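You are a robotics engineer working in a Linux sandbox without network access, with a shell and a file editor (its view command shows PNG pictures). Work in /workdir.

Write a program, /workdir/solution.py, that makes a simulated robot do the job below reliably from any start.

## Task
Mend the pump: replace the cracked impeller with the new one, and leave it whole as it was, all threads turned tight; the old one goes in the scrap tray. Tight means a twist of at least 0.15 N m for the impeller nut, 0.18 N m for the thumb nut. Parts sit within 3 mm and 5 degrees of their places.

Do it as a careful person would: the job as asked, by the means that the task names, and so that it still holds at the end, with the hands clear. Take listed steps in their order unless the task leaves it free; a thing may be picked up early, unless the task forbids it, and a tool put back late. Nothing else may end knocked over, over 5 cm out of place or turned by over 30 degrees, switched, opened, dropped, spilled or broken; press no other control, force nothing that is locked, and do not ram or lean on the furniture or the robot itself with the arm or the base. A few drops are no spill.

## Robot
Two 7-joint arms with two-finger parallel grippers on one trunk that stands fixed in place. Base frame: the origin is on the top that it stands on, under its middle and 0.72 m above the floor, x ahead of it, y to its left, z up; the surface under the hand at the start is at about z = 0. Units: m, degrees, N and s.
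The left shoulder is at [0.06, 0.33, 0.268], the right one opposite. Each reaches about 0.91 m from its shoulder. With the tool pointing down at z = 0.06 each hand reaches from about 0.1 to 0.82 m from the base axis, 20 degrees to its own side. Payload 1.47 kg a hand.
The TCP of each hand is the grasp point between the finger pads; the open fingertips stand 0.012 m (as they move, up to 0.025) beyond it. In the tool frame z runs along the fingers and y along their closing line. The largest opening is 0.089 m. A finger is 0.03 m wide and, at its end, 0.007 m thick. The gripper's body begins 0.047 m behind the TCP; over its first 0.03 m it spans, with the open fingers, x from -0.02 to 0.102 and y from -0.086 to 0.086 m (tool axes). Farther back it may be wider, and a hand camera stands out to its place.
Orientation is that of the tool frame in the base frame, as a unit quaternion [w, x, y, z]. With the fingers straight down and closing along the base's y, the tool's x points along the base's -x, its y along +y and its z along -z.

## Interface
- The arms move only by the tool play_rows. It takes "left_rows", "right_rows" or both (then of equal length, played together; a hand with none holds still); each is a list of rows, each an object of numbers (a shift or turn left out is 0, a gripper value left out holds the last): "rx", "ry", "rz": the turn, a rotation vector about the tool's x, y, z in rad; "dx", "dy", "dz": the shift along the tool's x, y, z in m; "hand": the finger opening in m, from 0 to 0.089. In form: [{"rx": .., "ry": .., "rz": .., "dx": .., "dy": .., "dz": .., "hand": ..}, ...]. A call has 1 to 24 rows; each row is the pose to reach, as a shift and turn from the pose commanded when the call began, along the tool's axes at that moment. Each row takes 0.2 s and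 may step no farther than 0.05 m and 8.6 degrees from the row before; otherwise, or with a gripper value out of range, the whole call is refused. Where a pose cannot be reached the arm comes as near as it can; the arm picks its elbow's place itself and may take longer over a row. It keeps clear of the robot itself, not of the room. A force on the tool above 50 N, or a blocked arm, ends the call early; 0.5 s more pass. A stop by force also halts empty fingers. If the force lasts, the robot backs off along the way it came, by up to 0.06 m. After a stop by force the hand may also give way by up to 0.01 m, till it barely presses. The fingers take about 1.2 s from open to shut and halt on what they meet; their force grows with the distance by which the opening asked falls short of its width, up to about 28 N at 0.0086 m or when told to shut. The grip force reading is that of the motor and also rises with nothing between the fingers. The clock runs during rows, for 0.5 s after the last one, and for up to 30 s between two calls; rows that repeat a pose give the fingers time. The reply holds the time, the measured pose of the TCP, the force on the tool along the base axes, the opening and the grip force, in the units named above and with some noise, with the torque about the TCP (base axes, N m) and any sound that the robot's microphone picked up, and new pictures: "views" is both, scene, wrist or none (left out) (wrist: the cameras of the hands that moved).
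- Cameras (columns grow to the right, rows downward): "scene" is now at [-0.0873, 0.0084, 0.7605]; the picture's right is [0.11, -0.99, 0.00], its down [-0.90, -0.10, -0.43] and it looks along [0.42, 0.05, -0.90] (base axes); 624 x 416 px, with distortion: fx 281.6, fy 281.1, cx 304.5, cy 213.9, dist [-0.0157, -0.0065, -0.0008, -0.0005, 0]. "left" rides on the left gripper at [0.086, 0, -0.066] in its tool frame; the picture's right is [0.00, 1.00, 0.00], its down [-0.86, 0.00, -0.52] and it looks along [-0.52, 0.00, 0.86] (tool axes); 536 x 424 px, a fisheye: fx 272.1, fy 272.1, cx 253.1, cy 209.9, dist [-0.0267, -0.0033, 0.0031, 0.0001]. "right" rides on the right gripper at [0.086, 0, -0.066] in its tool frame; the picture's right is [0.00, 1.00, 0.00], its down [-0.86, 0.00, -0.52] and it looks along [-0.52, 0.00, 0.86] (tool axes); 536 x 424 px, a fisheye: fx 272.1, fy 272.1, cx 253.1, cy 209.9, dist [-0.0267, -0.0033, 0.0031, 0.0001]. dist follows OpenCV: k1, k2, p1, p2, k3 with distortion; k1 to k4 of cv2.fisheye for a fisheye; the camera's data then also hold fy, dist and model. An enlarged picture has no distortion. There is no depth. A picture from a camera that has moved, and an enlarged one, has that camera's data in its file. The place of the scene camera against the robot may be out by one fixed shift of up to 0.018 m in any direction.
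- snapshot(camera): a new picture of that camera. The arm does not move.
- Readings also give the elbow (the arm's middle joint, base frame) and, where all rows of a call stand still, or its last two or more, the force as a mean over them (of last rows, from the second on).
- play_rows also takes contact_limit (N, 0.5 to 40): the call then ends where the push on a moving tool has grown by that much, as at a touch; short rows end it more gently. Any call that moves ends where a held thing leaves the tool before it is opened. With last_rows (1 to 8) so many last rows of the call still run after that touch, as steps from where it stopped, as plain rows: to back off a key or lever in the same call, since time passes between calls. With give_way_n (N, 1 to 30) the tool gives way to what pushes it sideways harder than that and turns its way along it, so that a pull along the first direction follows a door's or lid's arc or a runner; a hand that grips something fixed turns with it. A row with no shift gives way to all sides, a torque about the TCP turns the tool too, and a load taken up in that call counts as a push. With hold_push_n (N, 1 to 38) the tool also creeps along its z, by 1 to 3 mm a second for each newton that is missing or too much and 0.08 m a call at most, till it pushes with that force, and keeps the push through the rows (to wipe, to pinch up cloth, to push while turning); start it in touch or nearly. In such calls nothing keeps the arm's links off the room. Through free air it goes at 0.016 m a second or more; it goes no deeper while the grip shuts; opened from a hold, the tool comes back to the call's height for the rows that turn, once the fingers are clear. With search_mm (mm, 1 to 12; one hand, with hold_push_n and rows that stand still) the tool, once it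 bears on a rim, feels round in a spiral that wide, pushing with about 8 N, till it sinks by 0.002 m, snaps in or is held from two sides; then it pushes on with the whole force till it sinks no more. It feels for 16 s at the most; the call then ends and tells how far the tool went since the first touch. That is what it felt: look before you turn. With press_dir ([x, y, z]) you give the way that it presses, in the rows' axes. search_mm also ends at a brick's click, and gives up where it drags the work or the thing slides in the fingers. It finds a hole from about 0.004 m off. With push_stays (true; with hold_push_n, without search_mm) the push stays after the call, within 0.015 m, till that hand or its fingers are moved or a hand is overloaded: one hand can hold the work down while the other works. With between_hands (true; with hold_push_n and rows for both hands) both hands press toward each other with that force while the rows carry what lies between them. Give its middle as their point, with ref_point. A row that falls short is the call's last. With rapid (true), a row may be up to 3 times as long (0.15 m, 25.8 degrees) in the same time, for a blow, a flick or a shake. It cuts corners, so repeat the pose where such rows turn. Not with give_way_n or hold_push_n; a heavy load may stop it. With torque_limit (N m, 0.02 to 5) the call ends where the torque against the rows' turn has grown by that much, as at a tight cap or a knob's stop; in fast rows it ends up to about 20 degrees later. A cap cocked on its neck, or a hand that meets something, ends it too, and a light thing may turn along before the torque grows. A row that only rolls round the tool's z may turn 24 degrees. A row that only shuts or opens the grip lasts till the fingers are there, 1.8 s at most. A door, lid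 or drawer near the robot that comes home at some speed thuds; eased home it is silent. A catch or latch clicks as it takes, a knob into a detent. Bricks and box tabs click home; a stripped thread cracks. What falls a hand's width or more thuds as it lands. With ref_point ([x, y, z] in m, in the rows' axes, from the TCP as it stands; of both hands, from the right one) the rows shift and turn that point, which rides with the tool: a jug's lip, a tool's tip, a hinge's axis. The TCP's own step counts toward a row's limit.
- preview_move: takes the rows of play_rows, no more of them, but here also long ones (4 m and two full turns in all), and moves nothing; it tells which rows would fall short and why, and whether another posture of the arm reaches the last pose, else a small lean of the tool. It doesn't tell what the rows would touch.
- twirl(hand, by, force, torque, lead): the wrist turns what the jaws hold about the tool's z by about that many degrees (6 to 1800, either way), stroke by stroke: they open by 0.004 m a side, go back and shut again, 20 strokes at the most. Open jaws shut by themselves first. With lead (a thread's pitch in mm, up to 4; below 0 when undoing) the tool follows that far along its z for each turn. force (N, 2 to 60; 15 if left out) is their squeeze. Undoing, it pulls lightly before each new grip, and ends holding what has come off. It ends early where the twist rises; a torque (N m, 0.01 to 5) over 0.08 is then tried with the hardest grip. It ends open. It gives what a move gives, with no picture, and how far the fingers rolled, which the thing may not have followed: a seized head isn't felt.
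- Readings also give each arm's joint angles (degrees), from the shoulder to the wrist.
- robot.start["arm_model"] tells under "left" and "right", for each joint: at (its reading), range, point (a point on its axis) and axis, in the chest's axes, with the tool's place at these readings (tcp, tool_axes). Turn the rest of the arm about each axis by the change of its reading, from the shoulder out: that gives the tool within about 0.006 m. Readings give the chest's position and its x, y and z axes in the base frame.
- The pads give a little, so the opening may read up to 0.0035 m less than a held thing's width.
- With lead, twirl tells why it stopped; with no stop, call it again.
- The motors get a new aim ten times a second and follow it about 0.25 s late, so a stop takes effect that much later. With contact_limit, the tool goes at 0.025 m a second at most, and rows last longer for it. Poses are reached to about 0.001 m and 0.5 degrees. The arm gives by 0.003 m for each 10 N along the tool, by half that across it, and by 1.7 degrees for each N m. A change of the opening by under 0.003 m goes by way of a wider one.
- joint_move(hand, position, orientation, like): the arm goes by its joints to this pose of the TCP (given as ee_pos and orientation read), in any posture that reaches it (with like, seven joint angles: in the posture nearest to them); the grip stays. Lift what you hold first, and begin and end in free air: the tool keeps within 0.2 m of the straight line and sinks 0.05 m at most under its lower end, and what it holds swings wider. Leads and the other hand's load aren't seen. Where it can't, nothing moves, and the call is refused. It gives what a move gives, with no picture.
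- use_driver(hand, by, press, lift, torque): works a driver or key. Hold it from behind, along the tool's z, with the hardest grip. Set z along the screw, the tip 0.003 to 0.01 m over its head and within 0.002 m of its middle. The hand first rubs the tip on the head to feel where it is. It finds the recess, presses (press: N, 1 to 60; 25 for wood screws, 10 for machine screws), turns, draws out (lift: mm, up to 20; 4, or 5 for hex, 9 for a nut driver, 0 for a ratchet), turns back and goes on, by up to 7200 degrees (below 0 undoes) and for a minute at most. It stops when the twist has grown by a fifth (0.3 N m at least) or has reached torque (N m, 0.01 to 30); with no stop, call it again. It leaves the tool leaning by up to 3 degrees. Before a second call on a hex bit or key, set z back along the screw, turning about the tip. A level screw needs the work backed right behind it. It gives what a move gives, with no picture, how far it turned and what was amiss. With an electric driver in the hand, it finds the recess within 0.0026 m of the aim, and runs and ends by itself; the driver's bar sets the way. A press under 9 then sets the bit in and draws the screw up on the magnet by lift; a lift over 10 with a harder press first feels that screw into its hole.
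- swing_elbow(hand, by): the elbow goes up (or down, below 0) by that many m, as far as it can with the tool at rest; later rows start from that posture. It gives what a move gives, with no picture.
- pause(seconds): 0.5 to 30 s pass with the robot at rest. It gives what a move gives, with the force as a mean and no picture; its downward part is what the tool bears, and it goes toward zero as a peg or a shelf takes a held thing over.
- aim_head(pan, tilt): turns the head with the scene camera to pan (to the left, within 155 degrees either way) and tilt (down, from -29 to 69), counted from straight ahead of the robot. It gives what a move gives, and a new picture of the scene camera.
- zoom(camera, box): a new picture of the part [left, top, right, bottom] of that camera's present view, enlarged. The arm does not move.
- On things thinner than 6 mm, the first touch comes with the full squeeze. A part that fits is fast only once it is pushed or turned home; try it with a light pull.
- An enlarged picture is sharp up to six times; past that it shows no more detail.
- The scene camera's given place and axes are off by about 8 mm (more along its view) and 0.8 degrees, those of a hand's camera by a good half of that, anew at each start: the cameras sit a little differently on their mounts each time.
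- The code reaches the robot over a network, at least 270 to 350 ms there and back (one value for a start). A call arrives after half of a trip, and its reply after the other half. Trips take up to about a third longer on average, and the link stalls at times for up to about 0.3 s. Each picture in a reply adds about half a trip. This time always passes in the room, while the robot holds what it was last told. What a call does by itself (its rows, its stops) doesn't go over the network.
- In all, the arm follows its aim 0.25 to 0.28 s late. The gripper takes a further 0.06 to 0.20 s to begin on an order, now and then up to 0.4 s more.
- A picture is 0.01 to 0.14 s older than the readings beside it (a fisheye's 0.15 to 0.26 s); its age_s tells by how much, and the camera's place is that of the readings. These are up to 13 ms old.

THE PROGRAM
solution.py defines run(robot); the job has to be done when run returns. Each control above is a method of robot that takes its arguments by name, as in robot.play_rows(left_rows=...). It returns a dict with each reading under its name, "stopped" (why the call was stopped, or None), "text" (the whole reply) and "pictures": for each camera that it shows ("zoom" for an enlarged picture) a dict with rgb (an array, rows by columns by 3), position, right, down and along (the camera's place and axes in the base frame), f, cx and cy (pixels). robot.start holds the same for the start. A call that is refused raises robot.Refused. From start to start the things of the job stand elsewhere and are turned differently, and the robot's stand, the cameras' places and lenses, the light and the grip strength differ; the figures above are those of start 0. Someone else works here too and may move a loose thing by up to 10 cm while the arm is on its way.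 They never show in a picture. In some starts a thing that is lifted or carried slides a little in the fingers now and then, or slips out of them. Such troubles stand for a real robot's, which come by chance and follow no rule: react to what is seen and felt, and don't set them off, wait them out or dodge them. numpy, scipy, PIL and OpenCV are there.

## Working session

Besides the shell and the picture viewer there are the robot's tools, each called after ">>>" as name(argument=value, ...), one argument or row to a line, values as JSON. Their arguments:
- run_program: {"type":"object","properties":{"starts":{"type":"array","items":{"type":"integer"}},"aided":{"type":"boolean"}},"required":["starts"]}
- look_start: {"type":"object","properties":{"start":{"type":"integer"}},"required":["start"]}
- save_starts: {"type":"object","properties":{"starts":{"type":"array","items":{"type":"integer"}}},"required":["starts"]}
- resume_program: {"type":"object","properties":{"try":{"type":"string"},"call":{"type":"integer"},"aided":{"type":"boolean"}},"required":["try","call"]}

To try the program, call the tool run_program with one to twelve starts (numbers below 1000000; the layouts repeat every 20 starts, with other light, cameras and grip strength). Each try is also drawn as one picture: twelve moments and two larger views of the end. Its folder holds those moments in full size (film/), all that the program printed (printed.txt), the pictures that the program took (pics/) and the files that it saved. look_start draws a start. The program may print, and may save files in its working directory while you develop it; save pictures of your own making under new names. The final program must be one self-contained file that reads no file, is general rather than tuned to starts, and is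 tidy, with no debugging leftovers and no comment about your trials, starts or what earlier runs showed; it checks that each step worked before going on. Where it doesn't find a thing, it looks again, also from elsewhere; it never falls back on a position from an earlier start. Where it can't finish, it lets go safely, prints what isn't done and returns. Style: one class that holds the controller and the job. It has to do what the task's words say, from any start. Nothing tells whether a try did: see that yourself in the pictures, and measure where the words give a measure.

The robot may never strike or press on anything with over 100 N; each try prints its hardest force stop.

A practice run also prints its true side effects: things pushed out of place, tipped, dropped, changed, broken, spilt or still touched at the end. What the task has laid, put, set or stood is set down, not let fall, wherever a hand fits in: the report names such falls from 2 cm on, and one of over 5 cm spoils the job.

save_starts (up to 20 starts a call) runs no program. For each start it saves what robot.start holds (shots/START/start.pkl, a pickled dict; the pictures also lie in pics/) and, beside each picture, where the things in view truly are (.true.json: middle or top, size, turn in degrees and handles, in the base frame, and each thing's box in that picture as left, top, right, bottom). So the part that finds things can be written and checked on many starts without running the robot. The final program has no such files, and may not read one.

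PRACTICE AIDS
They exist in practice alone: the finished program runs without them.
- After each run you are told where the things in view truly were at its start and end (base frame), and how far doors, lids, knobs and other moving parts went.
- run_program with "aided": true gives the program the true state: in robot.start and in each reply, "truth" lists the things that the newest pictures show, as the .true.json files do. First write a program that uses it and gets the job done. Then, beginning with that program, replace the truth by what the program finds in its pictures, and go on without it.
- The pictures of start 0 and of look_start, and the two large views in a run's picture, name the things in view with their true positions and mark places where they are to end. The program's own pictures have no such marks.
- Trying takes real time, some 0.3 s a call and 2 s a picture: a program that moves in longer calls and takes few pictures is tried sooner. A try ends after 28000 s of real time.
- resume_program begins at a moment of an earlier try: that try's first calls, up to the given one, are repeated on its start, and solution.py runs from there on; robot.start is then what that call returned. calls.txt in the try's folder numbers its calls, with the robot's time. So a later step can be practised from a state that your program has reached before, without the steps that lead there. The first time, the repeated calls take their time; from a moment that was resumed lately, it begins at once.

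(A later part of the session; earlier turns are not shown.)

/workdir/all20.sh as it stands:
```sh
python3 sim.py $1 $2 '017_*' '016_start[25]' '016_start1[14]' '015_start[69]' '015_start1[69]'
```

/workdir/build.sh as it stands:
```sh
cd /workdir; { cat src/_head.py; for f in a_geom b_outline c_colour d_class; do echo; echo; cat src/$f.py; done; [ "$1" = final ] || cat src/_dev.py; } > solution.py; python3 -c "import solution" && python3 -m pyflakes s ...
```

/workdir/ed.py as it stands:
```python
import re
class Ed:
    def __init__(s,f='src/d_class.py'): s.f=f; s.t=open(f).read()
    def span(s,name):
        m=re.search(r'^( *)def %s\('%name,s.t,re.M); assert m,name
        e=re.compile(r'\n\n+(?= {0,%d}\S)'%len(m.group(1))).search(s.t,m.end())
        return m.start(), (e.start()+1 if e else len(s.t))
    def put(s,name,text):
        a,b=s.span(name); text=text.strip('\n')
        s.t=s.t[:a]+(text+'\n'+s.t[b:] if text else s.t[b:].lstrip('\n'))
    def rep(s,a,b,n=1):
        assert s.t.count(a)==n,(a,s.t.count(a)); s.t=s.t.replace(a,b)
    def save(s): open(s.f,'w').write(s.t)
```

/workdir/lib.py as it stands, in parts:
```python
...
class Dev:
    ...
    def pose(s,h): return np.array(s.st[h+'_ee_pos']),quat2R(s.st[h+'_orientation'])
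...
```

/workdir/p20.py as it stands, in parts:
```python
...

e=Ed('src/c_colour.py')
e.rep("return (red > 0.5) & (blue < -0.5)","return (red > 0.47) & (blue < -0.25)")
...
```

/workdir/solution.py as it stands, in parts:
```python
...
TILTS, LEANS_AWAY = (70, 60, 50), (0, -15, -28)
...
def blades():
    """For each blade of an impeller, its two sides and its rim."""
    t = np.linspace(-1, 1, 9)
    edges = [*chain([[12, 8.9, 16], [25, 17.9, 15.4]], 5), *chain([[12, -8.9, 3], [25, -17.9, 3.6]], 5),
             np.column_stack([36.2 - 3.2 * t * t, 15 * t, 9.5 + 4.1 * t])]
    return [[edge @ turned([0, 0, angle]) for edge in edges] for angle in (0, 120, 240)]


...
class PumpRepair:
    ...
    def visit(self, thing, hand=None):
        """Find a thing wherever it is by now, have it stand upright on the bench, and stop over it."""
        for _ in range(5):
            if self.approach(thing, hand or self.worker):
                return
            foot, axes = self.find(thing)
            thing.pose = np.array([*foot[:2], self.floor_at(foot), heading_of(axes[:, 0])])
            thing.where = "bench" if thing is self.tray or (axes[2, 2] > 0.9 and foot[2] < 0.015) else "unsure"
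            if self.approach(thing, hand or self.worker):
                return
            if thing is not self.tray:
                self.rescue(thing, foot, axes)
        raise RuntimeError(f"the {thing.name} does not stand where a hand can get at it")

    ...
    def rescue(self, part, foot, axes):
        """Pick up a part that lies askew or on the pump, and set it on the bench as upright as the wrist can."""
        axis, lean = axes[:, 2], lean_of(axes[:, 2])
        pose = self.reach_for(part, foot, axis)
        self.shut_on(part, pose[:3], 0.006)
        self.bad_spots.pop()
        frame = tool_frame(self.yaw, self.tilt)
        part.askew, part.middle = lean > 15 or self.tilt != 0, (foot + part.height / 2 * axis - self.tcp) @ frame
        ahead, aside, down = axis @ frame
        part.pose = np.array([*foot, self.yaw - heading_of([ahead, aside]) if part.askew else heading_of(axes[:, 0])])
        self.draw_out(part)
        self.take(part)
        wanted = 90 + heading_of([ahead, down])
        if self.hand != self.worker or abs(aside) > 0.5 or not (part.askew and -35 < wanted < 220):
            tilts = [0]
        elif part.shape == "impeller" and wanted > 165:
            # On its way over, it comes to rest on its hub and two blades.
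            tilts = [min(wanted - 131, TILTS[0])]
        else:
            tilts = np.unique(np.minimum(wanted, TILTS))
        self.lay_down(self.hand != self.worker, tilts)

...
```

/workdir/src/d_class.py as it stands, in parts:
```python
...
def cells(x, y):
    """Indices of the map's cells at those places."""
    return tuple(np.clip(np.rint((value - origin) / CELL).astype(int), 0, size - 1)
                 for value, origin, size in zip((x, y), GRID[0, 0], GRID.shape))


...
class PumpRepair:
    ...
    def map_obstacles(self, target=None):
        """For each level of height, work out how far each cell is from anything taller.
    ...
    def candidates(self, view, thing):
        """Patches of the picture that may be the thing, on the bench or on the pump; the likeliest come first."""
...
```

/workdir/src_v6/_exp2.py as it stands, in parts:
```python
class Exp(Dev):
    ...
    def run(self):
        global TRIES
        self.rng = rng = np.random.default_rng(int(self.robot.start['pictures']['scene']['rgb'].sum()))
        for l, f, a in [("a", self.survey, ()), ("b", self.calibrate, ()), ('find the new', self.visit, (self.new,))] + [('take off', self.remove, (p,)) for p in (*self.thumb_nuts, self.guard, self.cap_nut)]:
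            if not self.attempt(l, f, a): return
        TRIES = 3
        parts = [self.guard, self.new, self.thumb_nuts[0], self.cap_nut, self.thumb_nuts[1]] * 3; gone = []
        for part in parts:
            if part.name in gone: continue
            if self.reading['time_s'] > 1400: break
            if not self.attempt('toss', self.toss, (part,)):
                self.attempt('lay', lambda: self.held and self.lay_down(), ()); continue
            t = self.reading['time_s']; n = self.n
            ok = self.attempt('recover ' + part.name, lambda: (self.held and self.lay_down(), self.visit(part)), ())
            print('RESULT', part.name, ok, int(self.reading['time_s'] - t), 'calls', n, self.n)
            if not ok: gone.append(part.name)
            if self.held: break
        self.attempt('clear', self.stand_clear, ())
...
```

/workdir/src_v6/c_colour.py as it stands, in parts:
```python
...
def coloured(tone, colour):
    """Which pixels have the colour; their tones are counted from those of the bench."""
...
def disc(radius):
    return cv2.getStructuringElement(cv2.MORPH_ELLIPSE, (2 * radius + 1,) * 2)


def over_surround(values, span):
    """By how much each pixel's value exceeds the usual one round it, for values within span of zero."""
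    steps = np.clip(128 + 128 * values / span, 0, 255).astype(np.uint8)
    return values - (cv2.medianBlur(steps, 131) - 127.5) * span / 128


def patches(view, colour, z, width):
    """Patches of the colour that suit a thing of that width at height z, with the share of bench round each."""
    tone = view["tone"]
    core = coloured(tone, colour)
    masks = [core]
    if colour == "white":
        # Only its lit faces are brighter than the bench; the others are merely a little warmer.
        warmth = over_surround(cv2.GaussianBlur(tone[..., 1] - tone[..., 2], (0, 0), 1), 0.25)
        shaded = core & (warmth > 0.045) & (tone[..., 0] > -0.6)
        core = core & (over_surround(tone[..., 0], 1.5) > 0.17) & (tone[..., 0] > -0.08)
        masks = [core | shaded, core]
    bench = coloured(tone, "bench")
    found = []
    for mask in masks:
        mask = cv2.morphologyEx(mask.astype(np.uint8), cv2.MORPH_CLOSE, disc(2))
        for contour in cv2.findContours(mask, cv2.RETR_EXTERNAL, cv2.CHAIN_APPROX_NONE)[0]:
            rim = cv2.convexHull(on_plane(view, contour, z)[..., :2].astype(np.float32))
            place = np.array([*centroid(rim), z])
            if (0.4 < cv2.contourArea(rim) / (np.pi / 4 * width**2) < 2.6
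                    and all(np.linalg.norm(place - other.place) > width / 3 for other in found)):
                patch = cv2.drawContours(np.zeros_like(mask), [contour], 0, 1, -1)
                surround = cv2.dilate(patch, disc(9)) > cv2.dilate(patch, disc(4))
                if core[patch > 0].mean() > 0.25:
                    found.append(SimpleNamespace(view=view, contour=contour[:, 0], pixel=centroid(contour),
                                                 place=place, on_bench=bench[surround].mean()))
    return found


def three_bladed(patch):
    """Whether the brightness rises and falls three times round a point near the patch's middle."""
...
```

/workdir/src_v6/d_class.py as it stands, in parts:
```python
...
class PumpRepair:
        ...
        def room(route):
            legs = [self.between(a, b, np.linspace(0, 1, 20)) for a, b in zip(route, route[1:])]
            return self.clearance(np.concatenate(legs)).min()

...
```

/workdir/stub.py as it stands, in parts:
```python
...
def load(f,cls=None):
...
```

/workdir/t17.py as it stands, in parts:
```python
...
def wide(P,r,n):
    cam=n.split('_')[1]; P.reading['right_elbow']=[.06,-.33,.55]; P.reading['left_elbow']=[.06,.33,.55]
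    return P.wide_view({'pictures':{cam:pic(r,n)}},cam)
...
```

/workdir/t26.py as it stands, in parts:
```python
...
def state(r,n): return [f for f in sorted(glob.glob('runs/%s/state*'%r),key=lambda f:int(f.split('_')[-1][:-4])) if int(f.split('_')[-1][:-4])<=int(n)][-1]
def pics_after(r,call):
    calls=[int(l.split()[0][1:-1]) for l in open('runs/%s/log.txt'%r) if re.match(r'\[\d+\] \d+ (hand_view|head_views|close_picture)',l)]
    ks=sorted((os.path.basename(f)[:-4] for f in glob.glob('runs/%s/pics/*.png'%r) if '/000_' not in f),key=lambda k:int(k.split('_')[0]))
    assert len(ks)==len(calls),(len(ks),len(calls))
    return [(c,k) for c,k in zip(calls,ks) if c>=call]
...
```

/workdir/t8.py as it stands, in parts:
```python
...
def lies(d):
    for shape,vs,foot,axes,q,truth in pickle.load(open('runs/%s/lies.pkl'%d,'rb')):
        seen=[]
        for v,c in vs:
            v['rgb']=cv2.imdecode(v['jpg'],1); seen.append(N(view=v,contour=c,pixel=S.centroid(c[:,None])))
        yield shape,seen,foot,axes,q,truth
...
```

View /workdir/pics/m.png

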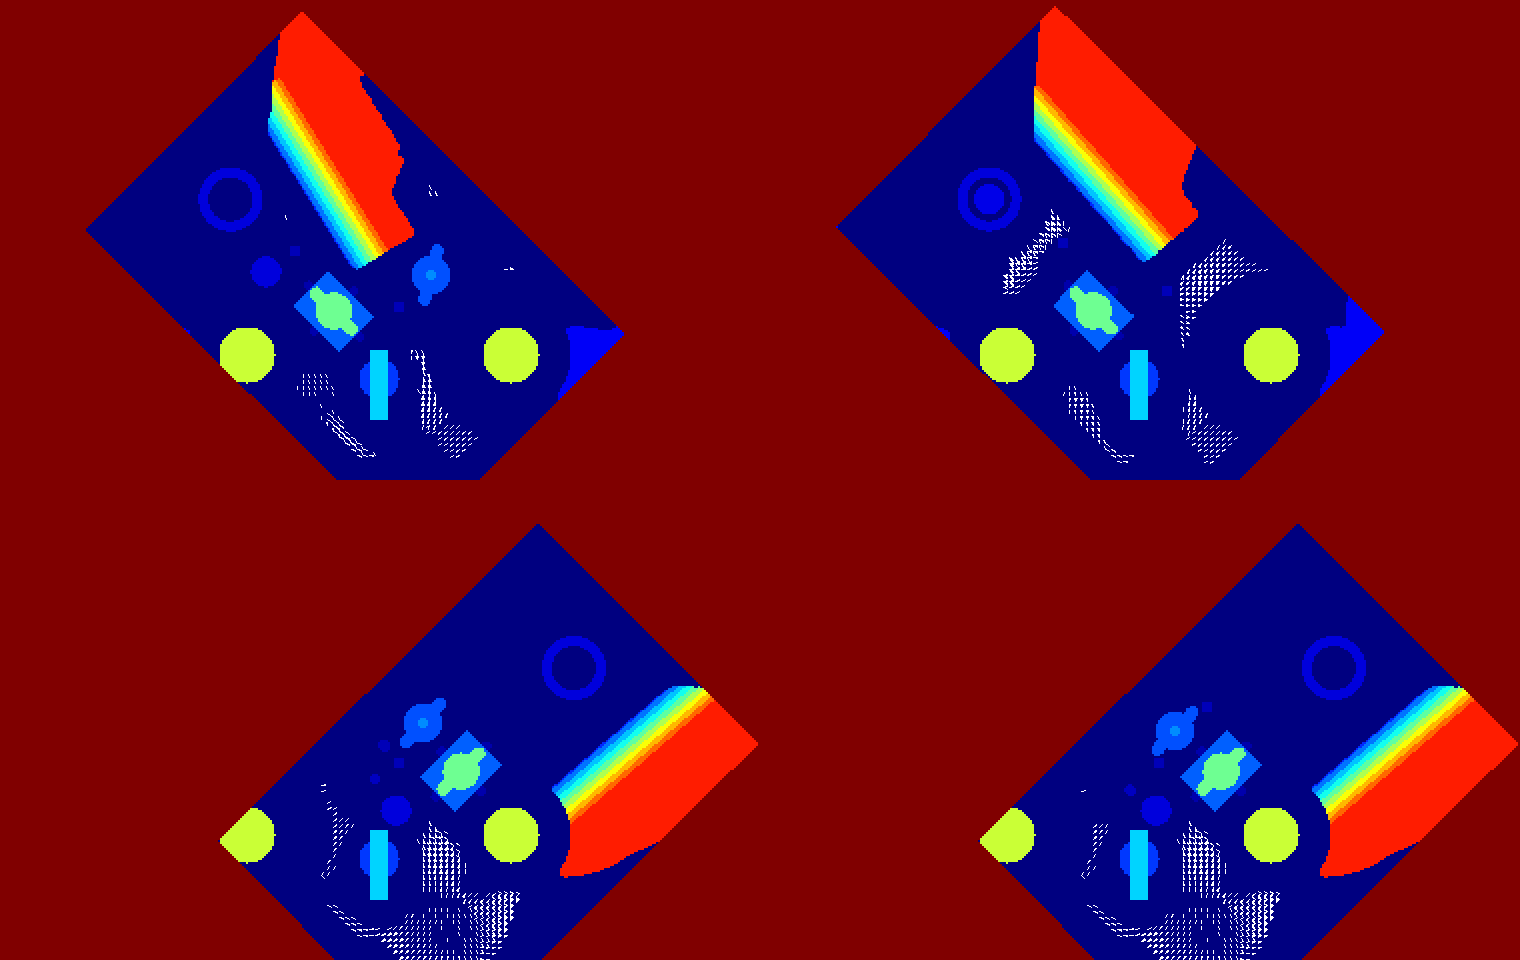

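```bash
cd /workdir && cat > e32.py <<'EOF'
from ed import Ed
e=Ed()
e.rep('''        places = places[(places[:, 0] > (0.05 if tilt else 0.15)) & (own > (0.23 + part.extent if tilt else 0.27))
                        & (own < 0.6) & (other > 0.27) & (other < (0.62 if shared else 2))]
''','''        if tilt:
            places = places[((places[:, 0] > 0.05) | (own < 0.3)) & (own > 0.23) & (own < 0.64) & (other > 0.2)]
        else:
            places = places[(places[:, 0] > 0.15) & (np.minimum(own, other) > 0.27) & (own < 0.6)
                            & (other < (0.62 if shared else 2))]
''')
e.rep('''            costs += 0.4 * np.maximum(0.05 + part.extent - self.room[0][cells(*poses[:, :2].T)], 0)
''','''            leeway = np.minimum(self.room[0][cells(*poses[:, :2].T)] - 0.05,
                                np.linalg.norm(poses[:, :2] - self.base, axis=1) - 0.23)
            costs += 0.5 * np.maximum(part.extent - leeway, 0)
''')
e.rep('''            stops[1:-1, 0] += 0.09
''','''            stops[1:-1, 0] += 0.09 * (stops[1:-1, 0] < 0.2)
''')
e.save()
EOF
python3 e32.py && bash build.sh && (time bash all20.sh 0.08 3 | cut -c1-260 | tail -40) > sim1.txt 2>&1 &
cd /workdir; sleep 5; head -c 600 runs/020_start18/pics/004_scene.json; ls runs/020_start18; grep -c LIE runs/020_*/log.txt | tr '\n' ' '; python3 t22.py '020_*' | grep -E "==|new imp" | cut -c1-330
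```

```text
1602 solution.py
{"position": [-0.1101, -0.0596, 0.7641], "right": [-0.7668, -0.6419, 0.0], "down": [-0.5668, 0.6771, -0.4693], "along": [0.3013, -0.3599, -0.883], "f": 329.8, "cx": 304.5, "cy": 213.9, "fy": 329.3, "dist": [-0.0157, -0.0065, -0.0008, -0.0005, 0], "model": "radial", "age_s": 0.1}calls.txt
film
film.png
fits.pkl
lies.pkl
log.txt
map_033.png
map_259.png
map_310.png
map_617.png
pics
printed.txt
solution.py
state_000.pkl
state_005.pkl
state_027.pkl
state_033.pkl
state_073.pkl
state_116.pkl
state_131.pkl
state_173.pkl
state_186.pkl
state_259.pkl
state_274.pkl
state_310.pkl
state_368.pkl
state_417.pkl
state_466.pkl
state_488.pkl
state_500.pkl
state_617.pkl
runs/020_start0/log.txt:7 runs/020_start1/log.txt:23 runs/020_start10/log.txt:14 runs/020_start11/log.txt:20 runs/020_start14/log.txt:12 runs/020_start15/log.txt:13 runs/020_start17/log.txt:15 runs/020_start18/log.txt:17 runs/020_start3/log.txt:19 runs/020_start4/log.txt:13 runs/020_start6/log.txt:19 runs/020_start8/log.txt:11 == 020_start0
 new impeller 228: L2[121,-55,0 2/0 q92]  => True 24
== 020_start1
 new impeller 412: L9[181,-131,0 0/0 q92]  => True 26
== 020_start3
 new impeller 274: L4[195,-60,0 1/0 q83]  => True 32
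 new impeller 655: L18[269,-42,8 22/0 q62]  => True 27
== 020_start4
 new impeller 203: L1[220,-28,0 0/0 q92]  => True 25
== 020_start6
 new impeller 258: L3[67,89,0 0/0 q91]  => True 25
== 020_start8
 new impeller 208: L2[224,109,241 124/0 q36] L3[179,88,205 116/0 q52] L4[254,93,56 90/0 q53] !450 impeller is not found; L5[147,76,93 52/0 q66] !472 fingers did not close on impel; L6[220,76,145 150/0 q43] L7[213,80,104 59/0 q49] L8[172,71,115 87/0 q64] !604 fingers did not close on impel;  => False 824
== 020_start10
 new impeller 230: !256 stopped (left hand): force on ; L2[85,-73,30 179/180 q93] tilt49 L3[75,-94,30 180/180 q92] tilt49 L4[74,-92,30 179/180 q91] !353 fingers met something on their; L5[142,178,-15 92/0 q39] L6[265,71,71 108/0 q69] !512 fingers met something on their;  => False 561
== 020_start11
 new impeller 242: L3[54,-107,30 180/180 q92] tilt49 L4[89,-95,30 180/144 q93] tilt49 L5[103,-94,30 137/137 q90] tilt70 L6[82,-88,0 0/0 q93] !365 fingers did not close on impel; L7[68,-151,0 0/0 q93]  => True 285
== 020_start14
 new impeller 259: L3[13,-158,0 0/0 q93]  => True 42
== 020_start15
 new impeller 297: L4[116,-80,0 1/0 q92]  => True 26
== 020_start17
 new impeller 352: !396 no clear way there is known;  => False 78
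== 020_start18
 new impeller 272: L4[85,-56,16 5/0 q65] !287 fingers did not close on impel; L5[85,-56,15 4/0 q66] !298 fingers did not close on impel; L6[85,-56,15 3/0 q66] !310 fingers did not close on impel;  => False 70
```

```bash
cd /workdir && cat > t28.py <<'EOF'
# dataset of white candidates
from t26 import *
out=[]
for d in sorted(glob.glob('runs/020_*')+glob.glob('runs/019_*')):
    r=d[5:]; pos=[]
    for f in glob.glob(d+'/state*'):
        n=pickle.load(open(f,'rb'))['things'][5]
        if n.pose is not None and n.where=='bench': pos.append(n.pose[:2])
    for l in pickle.load(open(d+'/lies.pkl','rb')): pos+=[np.array(t['centre'][:2]) for n,t in l[5].items() if 'new imp' in n]
    if r=='020_start8': pos.append(np.array([-.025,.087]))
    cur=None; L=[x for x in pics_after(r,0) if 'zoom' not in x[1]]
    for c,k in L[:8]+L[8::max(1,len(L)//45)]:
        st=state(r,max(c,40))
        if st!=cur: P=load(st,S.PumpRepair); P.new.where='lost'; P.map_obstacles(); cur=st
        v=wide(P,r,k)
        for p in P.candidates(v,P.new):
            x0,y0=np.maximum(p.contour.min(0)-14,0); x1,y1=p.contour.max(0)+15
            out.append(dict(r=r,k=k,place=p.place,miss=min([np.linalg.norm(p.place[:2]-q) for q in pos]+[9]),three=S.three_bladed(p),on=p.on_bench,contour=p.contour-[x0,y0],tone=v['tone'][y0:y1,x0:x1].copy(),rgb=v['rgb'][y0:y1,x0:x1].copy()))
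pickle.dump(out,open('white.pkl','wb')); print(len(out),sum(o['miss']<.03 for o in out))
EOF
time python3 t28.py; cat sim1.txt
```

```text
2894 586
real	4m1.998s
user	2m1.428s
sys	0m1.935s
```

```bash
cd /workdir && cat > t29.py <<'EOF'
import pickle,numpy as np,cv2,solution as S
np.set_printoptions(precision=3,suppress=True,linewidth=200)
D=pickle.load(open('white.pkl','rb'))
def feats(o):
    t=o['tone']; m=cv2.drawContours(np.zeros(t.shape[:2],np.uint8),[o['contour']],0,1,-1); sur=cv2.dilate(m,S.disc(9))>cv2.dilate(m,S.disc(4)); b=sur&S.coloured(t,'bench')
    ins=t[m>0]; bl=t[b]; w=lambda x:x[:,1]-x[:,2]
    return [np.percentile(ins[:,0],80)-np.percentile(bl[:,0],75), np.percentile(ins[:,0],80), np.median(w(ins))-np.median(w(bl)), o['on'], m.sum()/max(cv2.contourArea(cv2.convexHull(o['contour'])),1), (t[sur][:,0]<-.9).mean(), o['three'], (lambda s:min(s)/max(s))(cv2.minAreaRect(o['contour'])[1])]
F=np.array([feats(o) for o in D],float); T=np.array([o['miss']<.025 for o in D]); N=np.array([o['miss']>.06 for o in D]); hand=np.array(['scene' not in o['k'] for o in D])
if __name__=='__main__':
  for h in (hand,~hand):
    for i,n in enumerate('contrast light warm on solid dark three aspect'.split()):
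        print(n.ljust(9),np.percentile(F[T&h,i],[1,5,15,50,95,99]),np.percentile(F[N&h,i],[5,25,50,75,95]))
    print((T&h).sum(),(N&h).sum())
def sheet(idx,cols=16):
    ims=[]
    for i in idx:
        o=D[i]; im=o['rgb'].copy(); s=90/max(im.shape[:2]); im=cv2.resize(im,None,fx=s,fy=s); cv2.polylines(im,[(o['contour']*s).astype(np.int32)],True,(0,255,0)); c=np.zeros((92,92,3),np.uint8); c[:im.shape[0],:im.shape[1]]=im; ims.append(c)
    ims+=[ims[0]*0]*(-len(ims)%cols); return np.vstack([np.hstack(ims[i:i+cols]) for i in range(0,len(ims),cols)])[...,::-1]
EOF
python3 t29.py
```

```text
Traceback (most recent call last):
  File "/workdir/t29.py", line 8, in <module>
    F=np.array([feats(o) for o in D],float); T=np.array([o['miss']<.025 for o in D]); N=np.array([o['miss']>.06 for o in D]); hand=np.array(['scene' not in o['k'] for o in D])
                ~~~~~^^^
  File "/workdir/t29.py", line 7, in feats
    return [np.percentile(ins[:,0],80)-np.percentile(bl[:,0],75), np.percentile(ins[:,0],80), np.median(w(ins))-np.median(w(bl)), o['on'], m.sum()/max(cv2.contourArea(cv2.convexHull(o['contour'])),1), (t[sur][:,0]<-.9).mean(), o['three'], (lambda s:min(s)/max(s))(cv2.minAreaRect(o['contour'])[1])]
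                                       ~~~~~~~~~~~~~^^^^^^^^^^^^
IndexError: index -1 is out of bounds for axis 0 with size 0
```

```bash
cd /workdir && sed -i 's/bl=t\[b\];/bl=t[b] if b.any() else np.zeros((1,3));/' t29.py && python3 t29.py && python3 -c "
from t29 import *
r=np.random.default_rng(0)
a=r.choice(np.where(T)[0],32); b=r.choice(np.where(N&(F[:,3]>.35))[0],64); c=r.choice(np.where(N&(F[:,3]<=.35))[0],32); print((N&(F[:,3]>.35)).sum())
cv2.imwrite('pics/m.png',np.vstack([sheet(a),sheet(b),sheet(c)]))"; cat sim1.txt
```

```text
contrast  [0.04  0.269 0.329 0.381 0.837 0.977] [-0.018  0.004  0.03   0.173  0.49 ]
light     [0.114 0.241 0.337 0.449 0.605 0.651] [0.002 0.057 0.117 0.192 0.32 ]
warm      [0.001 0.05  0.061 0.071 0.086 0.092] [-0.023 -0.006 -0.001  0.004  0.122]
on        [0.499 0.65  0.767 0.987 1.    1.   ] [0.354 0.435 0.55  0.676 0.915]
solid     [0.521 0.626 0.727 0.772 0.864 0.937] [0.422 0.639 0.809 0.935 1.018]
dark      [0.    0.    0.    0.006 0.267 0.404] [0.    0.118 0.272 0.38  0.493]
three     [0. 0. 0. 1. 1. 1.] [0. 0. 0. 0. 0.]
aspect    [0.421 0.503 0.571 0.875 0.989 1.   ] [0.201 0.346 0.47  0.653 0.926]
486 2187
contrast  [0.254 0.296 0.332 0.348 0.379 0.398] [-0.002  0.009  0.026  0.287  0.315]
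light     [0.305 0.347 0.423 0.457 0.52  0.531] [0.023 0.058 0.123 0.182 0.225]
warm      [0.052 0.056 0.06  0.066 0.079 0.081] [-0.004 -0.002  0.001  0.123  0.133]
on        [0.753 0.841 0.893 1.    1.    1.   ] [0.388 0.572 0.741 0.931 1.   ]
solid     [0.696 0.751 0.769 0.796 0.847 0.865] [0.526 0.715 0.955 0.971 1.012]
dark      [0.    0.    0.    0.    0.    0.002] [0.    0.    0.    0.005 0.248]
three     [0. 1. 1. 1. 1. 1.] [0.  0.  0.  0.  0.9]
aspect    [0.721 0.795 0.833 0.923 0.988 1.   ] [0.172 0.303 0.494 0.78  0.945]
84 43
2134
```

View /workdir/pics/m.png

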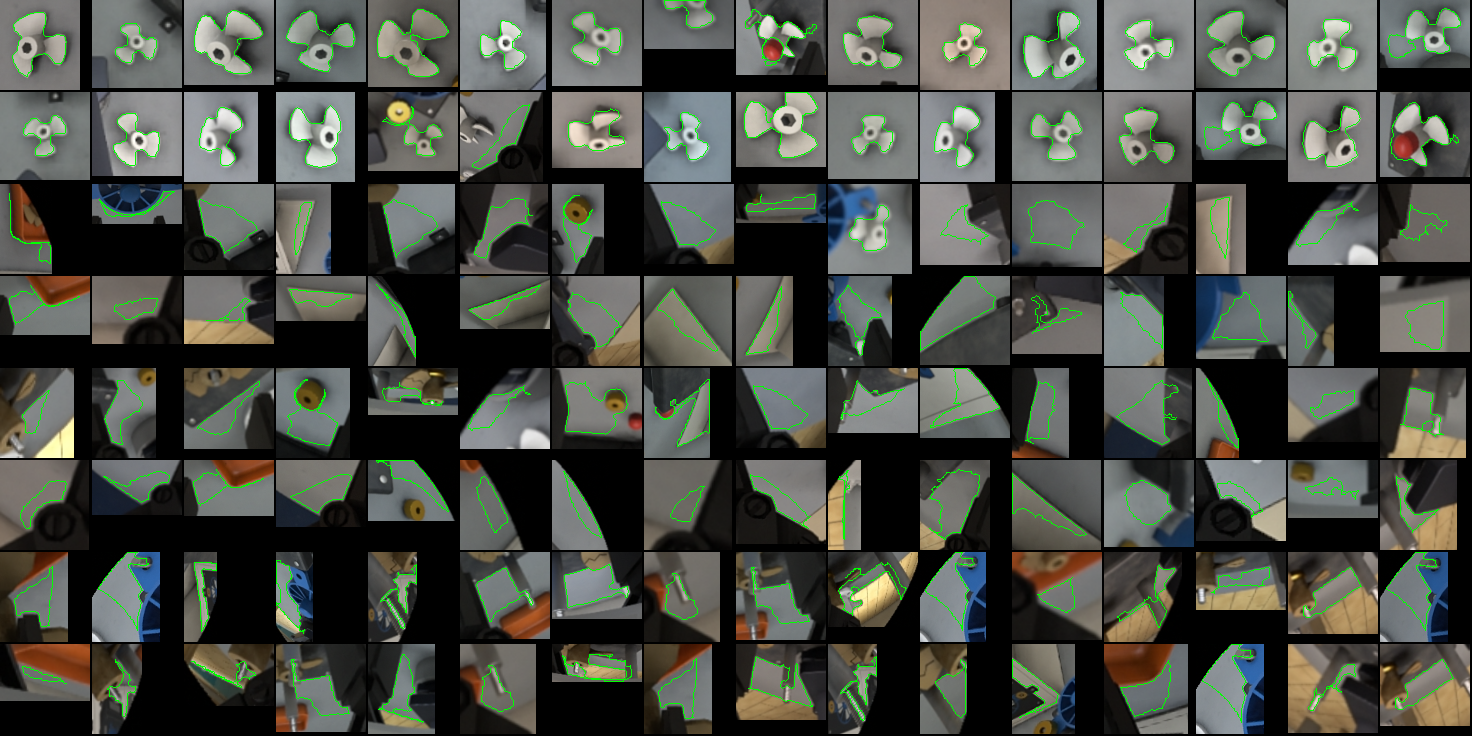

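```bash
cd /workdir && cat sim1.txt; cat > e33.py <<'EOF'
from ed import Ed
e=Ed('src/c_colour.py')
e.rep('''        shaded = core & (warmth > 0.045) & (tone[..., 0] > -0.6)
        core = core & (over_surround(tone[..., 0], 1.5) > 0.17) & (tone[..., 0] > -0.08)
''','''        light = tone[..., 0]
        shaded = core & (warmth > 0.045) & (light > -0.6)
        core = core & (over_surround(light, 1.5) > 0.17) & (light > np.where(warmth > 0.03, -0.08, 0.32))
''')
e.save()
EOF
python3 e33.py; bash build.sh; cp white.pkl white0.pkl; python3 t28.py; python3 t29.py;  python3 -c "
from t29 import *
r=np.random.default_rng(0)
a=r.choice(np.where(T)[0],32); b=r.choice(np.where(N)[0],96)
cv2.imwrite('pics/m.png',np.vstack([sheet(a),sheet(b)]))"; cat sim1.txt
```

```text
1603 solution.py
1415 663
contrast  [0.165 0.251 0.321 0.379 0.814 0.981] [-0.054  0.034  0.267  0.342  0.721]
light     [0.199 0.284 0.354 0.453 0.609 0.657] [0.012 0.113 0.222 0.322 0.51 ]
warm      [0.049 0.053 0.062 0.072 0.086 0.093] [0.036 0.087 0.114 0.128 0.167]
on        [0.558 0.662 0.775 0.983 1.    1.   ] [0.351 0.412 0.487 0.598 0.892]
solid     [0.516 0.612 0.728 0.776 0.876 0.935] [0.203 0.475 0.677 0.858 1.009]
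dark      [0.    0.    0.    0.008 0.254 0.334] [0.    0.041 0.151 0.259 0.433]
three     [0. 0. 0. 1. 1. 1.] [0. 0. 0. 0. 1.]
aspect    [0.466 0.507 0.59  0.85  0.991 1.   ] [0.063 0.234 0.359 0.527 0.847]
556 688
contrast  [0.254 0.296 0.333 0.349 0.379 0.398] [0.263 0.284 0.305 0.317 0.394]
light     [0.305 0.347 0.424 0.457 0.52  0.531] [0.157 0.201 0.225 0.257 0.28 ]
warm      [0.053 0.056 0.06  0.066 0.079 0.081] [0.097 0.114 0.125 0.131 0.137]
on        [0.756 0.841 0.892 1.    1.    1.   ] [0.371 0.413 0.488 0.574 0.597]
solid     [0.705 0.76  0.774 0.802 0.855 0.869] [0.421 0.559 0.7   0.971 1.026]
dark      [0.    0.    0.    0.    0.    0.002] [0.    0.    0.    0.271 0.317]
three     [0. 1. 1. 1. 1. 1.] [0.  0.  0.  0.  0.5]
aspect    [0.721 0.795 0.832 0.912 0.994 1.   ] [0.165 0.22  0.302 0.388 0.596]
84 31
```

View /workdir/pics/m.png

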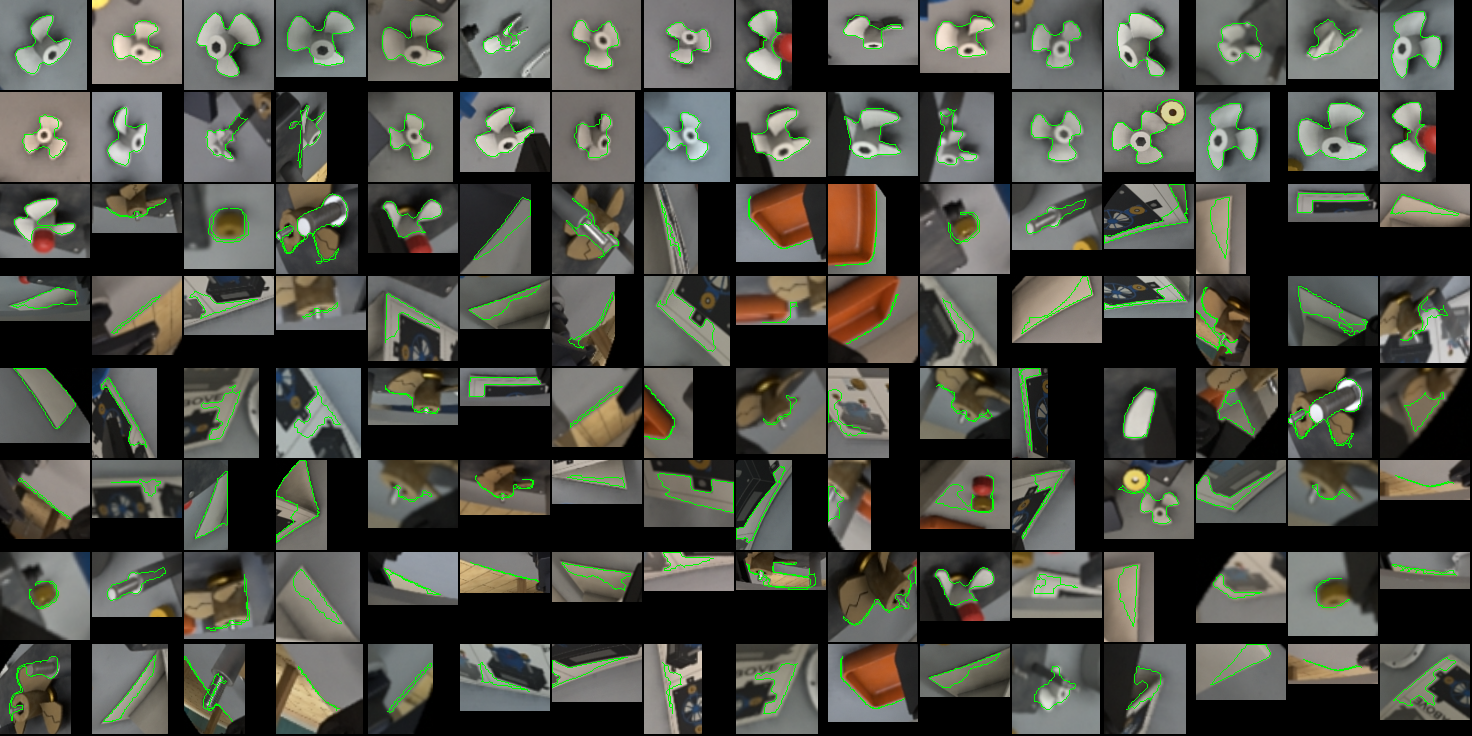

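```bash
cd /workdir && cat > t30.py <<'EOF'
from t29 import *
def g(o):
    t=o['tone']; m=cv2.drawContours(np.zeros(t.shape[:2],np.uint8),[o['contour']],0,1,-1); ins=t[m>0]
    r=cv2.minEnclosingCircle(o['contour'])[1]
    return [np.median(ins[:,1]-ins[:,2]), m.sum()/np.pi/r**2, np.median(ins[:,1]),np.median(ins[:,2])]
G=np.array([g(o) for o in D])
for i in range(4): print(np.percentile(G[T,i],[1,3,10,50,90,97,99]),np.percentile(G[N,i],[5,25,50,75,95]))
ok=(G[:,0]<.105)&(G[:,1]>.25); print(ok[T].mean(),ok[N].sum())
cv2.imwrite('pics/m.png',np.vstack([sheet(np.where(T&~ok)[0][:32]),sheet(np.where(N&ok)[0][:96])]))
EOF
python3 t30.py; cat sim1.txt
```

```text
[0.031 0.043 0.05  0.062 0.074 0.081 0.083] [0.049 0.09  0.108 0.126 0.163]
[0.278 0.305 0.377 0.582 0.645 0.667 0.68 ] [0.035 0.09  0.174 0.288 0.495]
[0.01  0.013 0.017 0.023 0.028 0.031 0.032] [0.021 0.036 0.044 0.05  0.073]
[-0.053 -0.051 -0.046 -0.038 -0.031 -0.027 -0.019] [-0.103 -0.078 -0.063 -0.048 -0.012]
0.996875 138
017_start0 800 OK 288 z0.29 ['DROP far thumb nut [array([  0.245,  -0.076,   0.   , -74.297]), np.int64(0), 54.046688388538]'] {'no clear way there is known': 1, 'the new impeller does not stand where a hand can get at it': 1}
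017_start0 802 OK 148 z0.30 ['DROP impeller nut [array([ 0.176, -0.049,  0.   , 83.161]), np.int64(0), -72.64743486689464]'] {'no clear way there is known': 3}
017_start15 1301 OK 93 z0.27 ['DROP guard [array([  0.305,  -0.059,   0.   , 145.948]), np.int64(0), -130.14961000145513]'] {'there is no free spot on the bench': 1}
017_start18 1500 FAIL Not done: take off the near thumb nut; take o 231 z0.16 ['DROP near thumb nut [array([ 0.074,  0.045,  0.   , 73.762]), np.int64(90), 16.82896071219713]'] {'touch -0.019': 3, 'touch -0.025': 5, 'touch -0.023': 2, 'touch -0.021': 1}
017_start8 1901 FAIL Not done: fit the impeller nut; fit the guard 224 z0.22 ['DROP impeller nut [array([  0.167,   0.234,   0.   , -78.196]), np.int64(0), 127.7113439214719]'] {'touch -0.006': 3, 'touch -0.010': 3, 'touch -0.009': 3, 'touch -0.013': 2}
58 of 60 drops 132

real	8m27.976s
user	12m21.110s
sys	0m4.435s
```

View /workdir/pics/m.png

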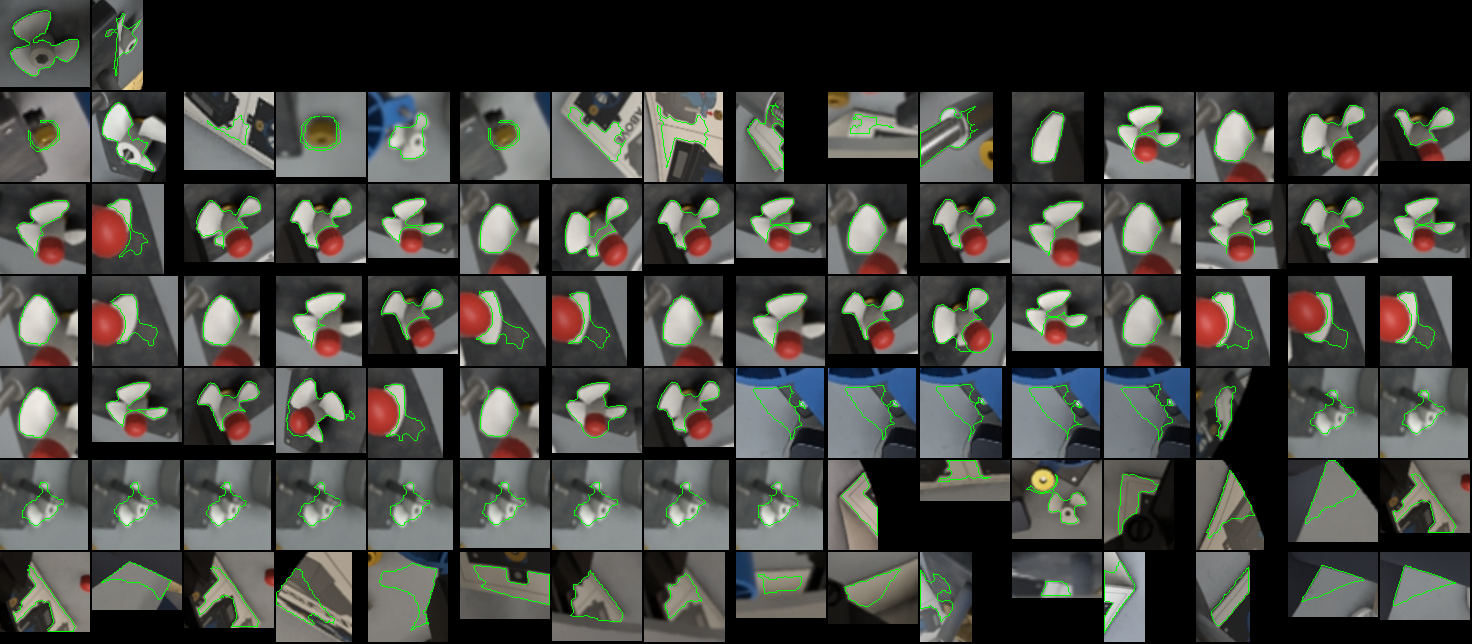

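```bash
cd /workdir && cat > e34.py <<'EOF'
from ed import Ed
e=Ed('src/c_colour.py')
e.rep('''                if core[patch > 0].mean() > 0.25:
''','''                if core[patch > 0].mean() > 0.25 and not (colour == "white" and paper_or_fringe(tone, patch)):
''')
e.rep('''def patches(view''','''def paper_or_fringe(tone, patch):
    """Whether a whitish patch is too yellow or too thin for the impeller."""
    _, red, blue = tone[patch > 0].T
    return np.median(red - blue) > 0.1 or patch.sum() < 0.75 * cv2.minEnclosingCircle(cv2.findNonZero(patch))[1]**2


def patches(view''')
e.save()
e=Ed()
e.rep('''        elif part.shape == "impeller" and wanted > 165:
            # On its way over, it comes to rest on its hub and two blades.
            tilts = [min(wanted - 131, TILTS[0])]
''','')
e.rep('foot[2] < 0.015) else','foot[2] < 0.02) else')
e.save()
EOF
python3 e34.py; bash build.sh; cat src/_exp2.py >> solution.py; sed -i 's/        TRIES = 3/        TRIES = 4/' solution.py
```

```text
1606 solution.py
```

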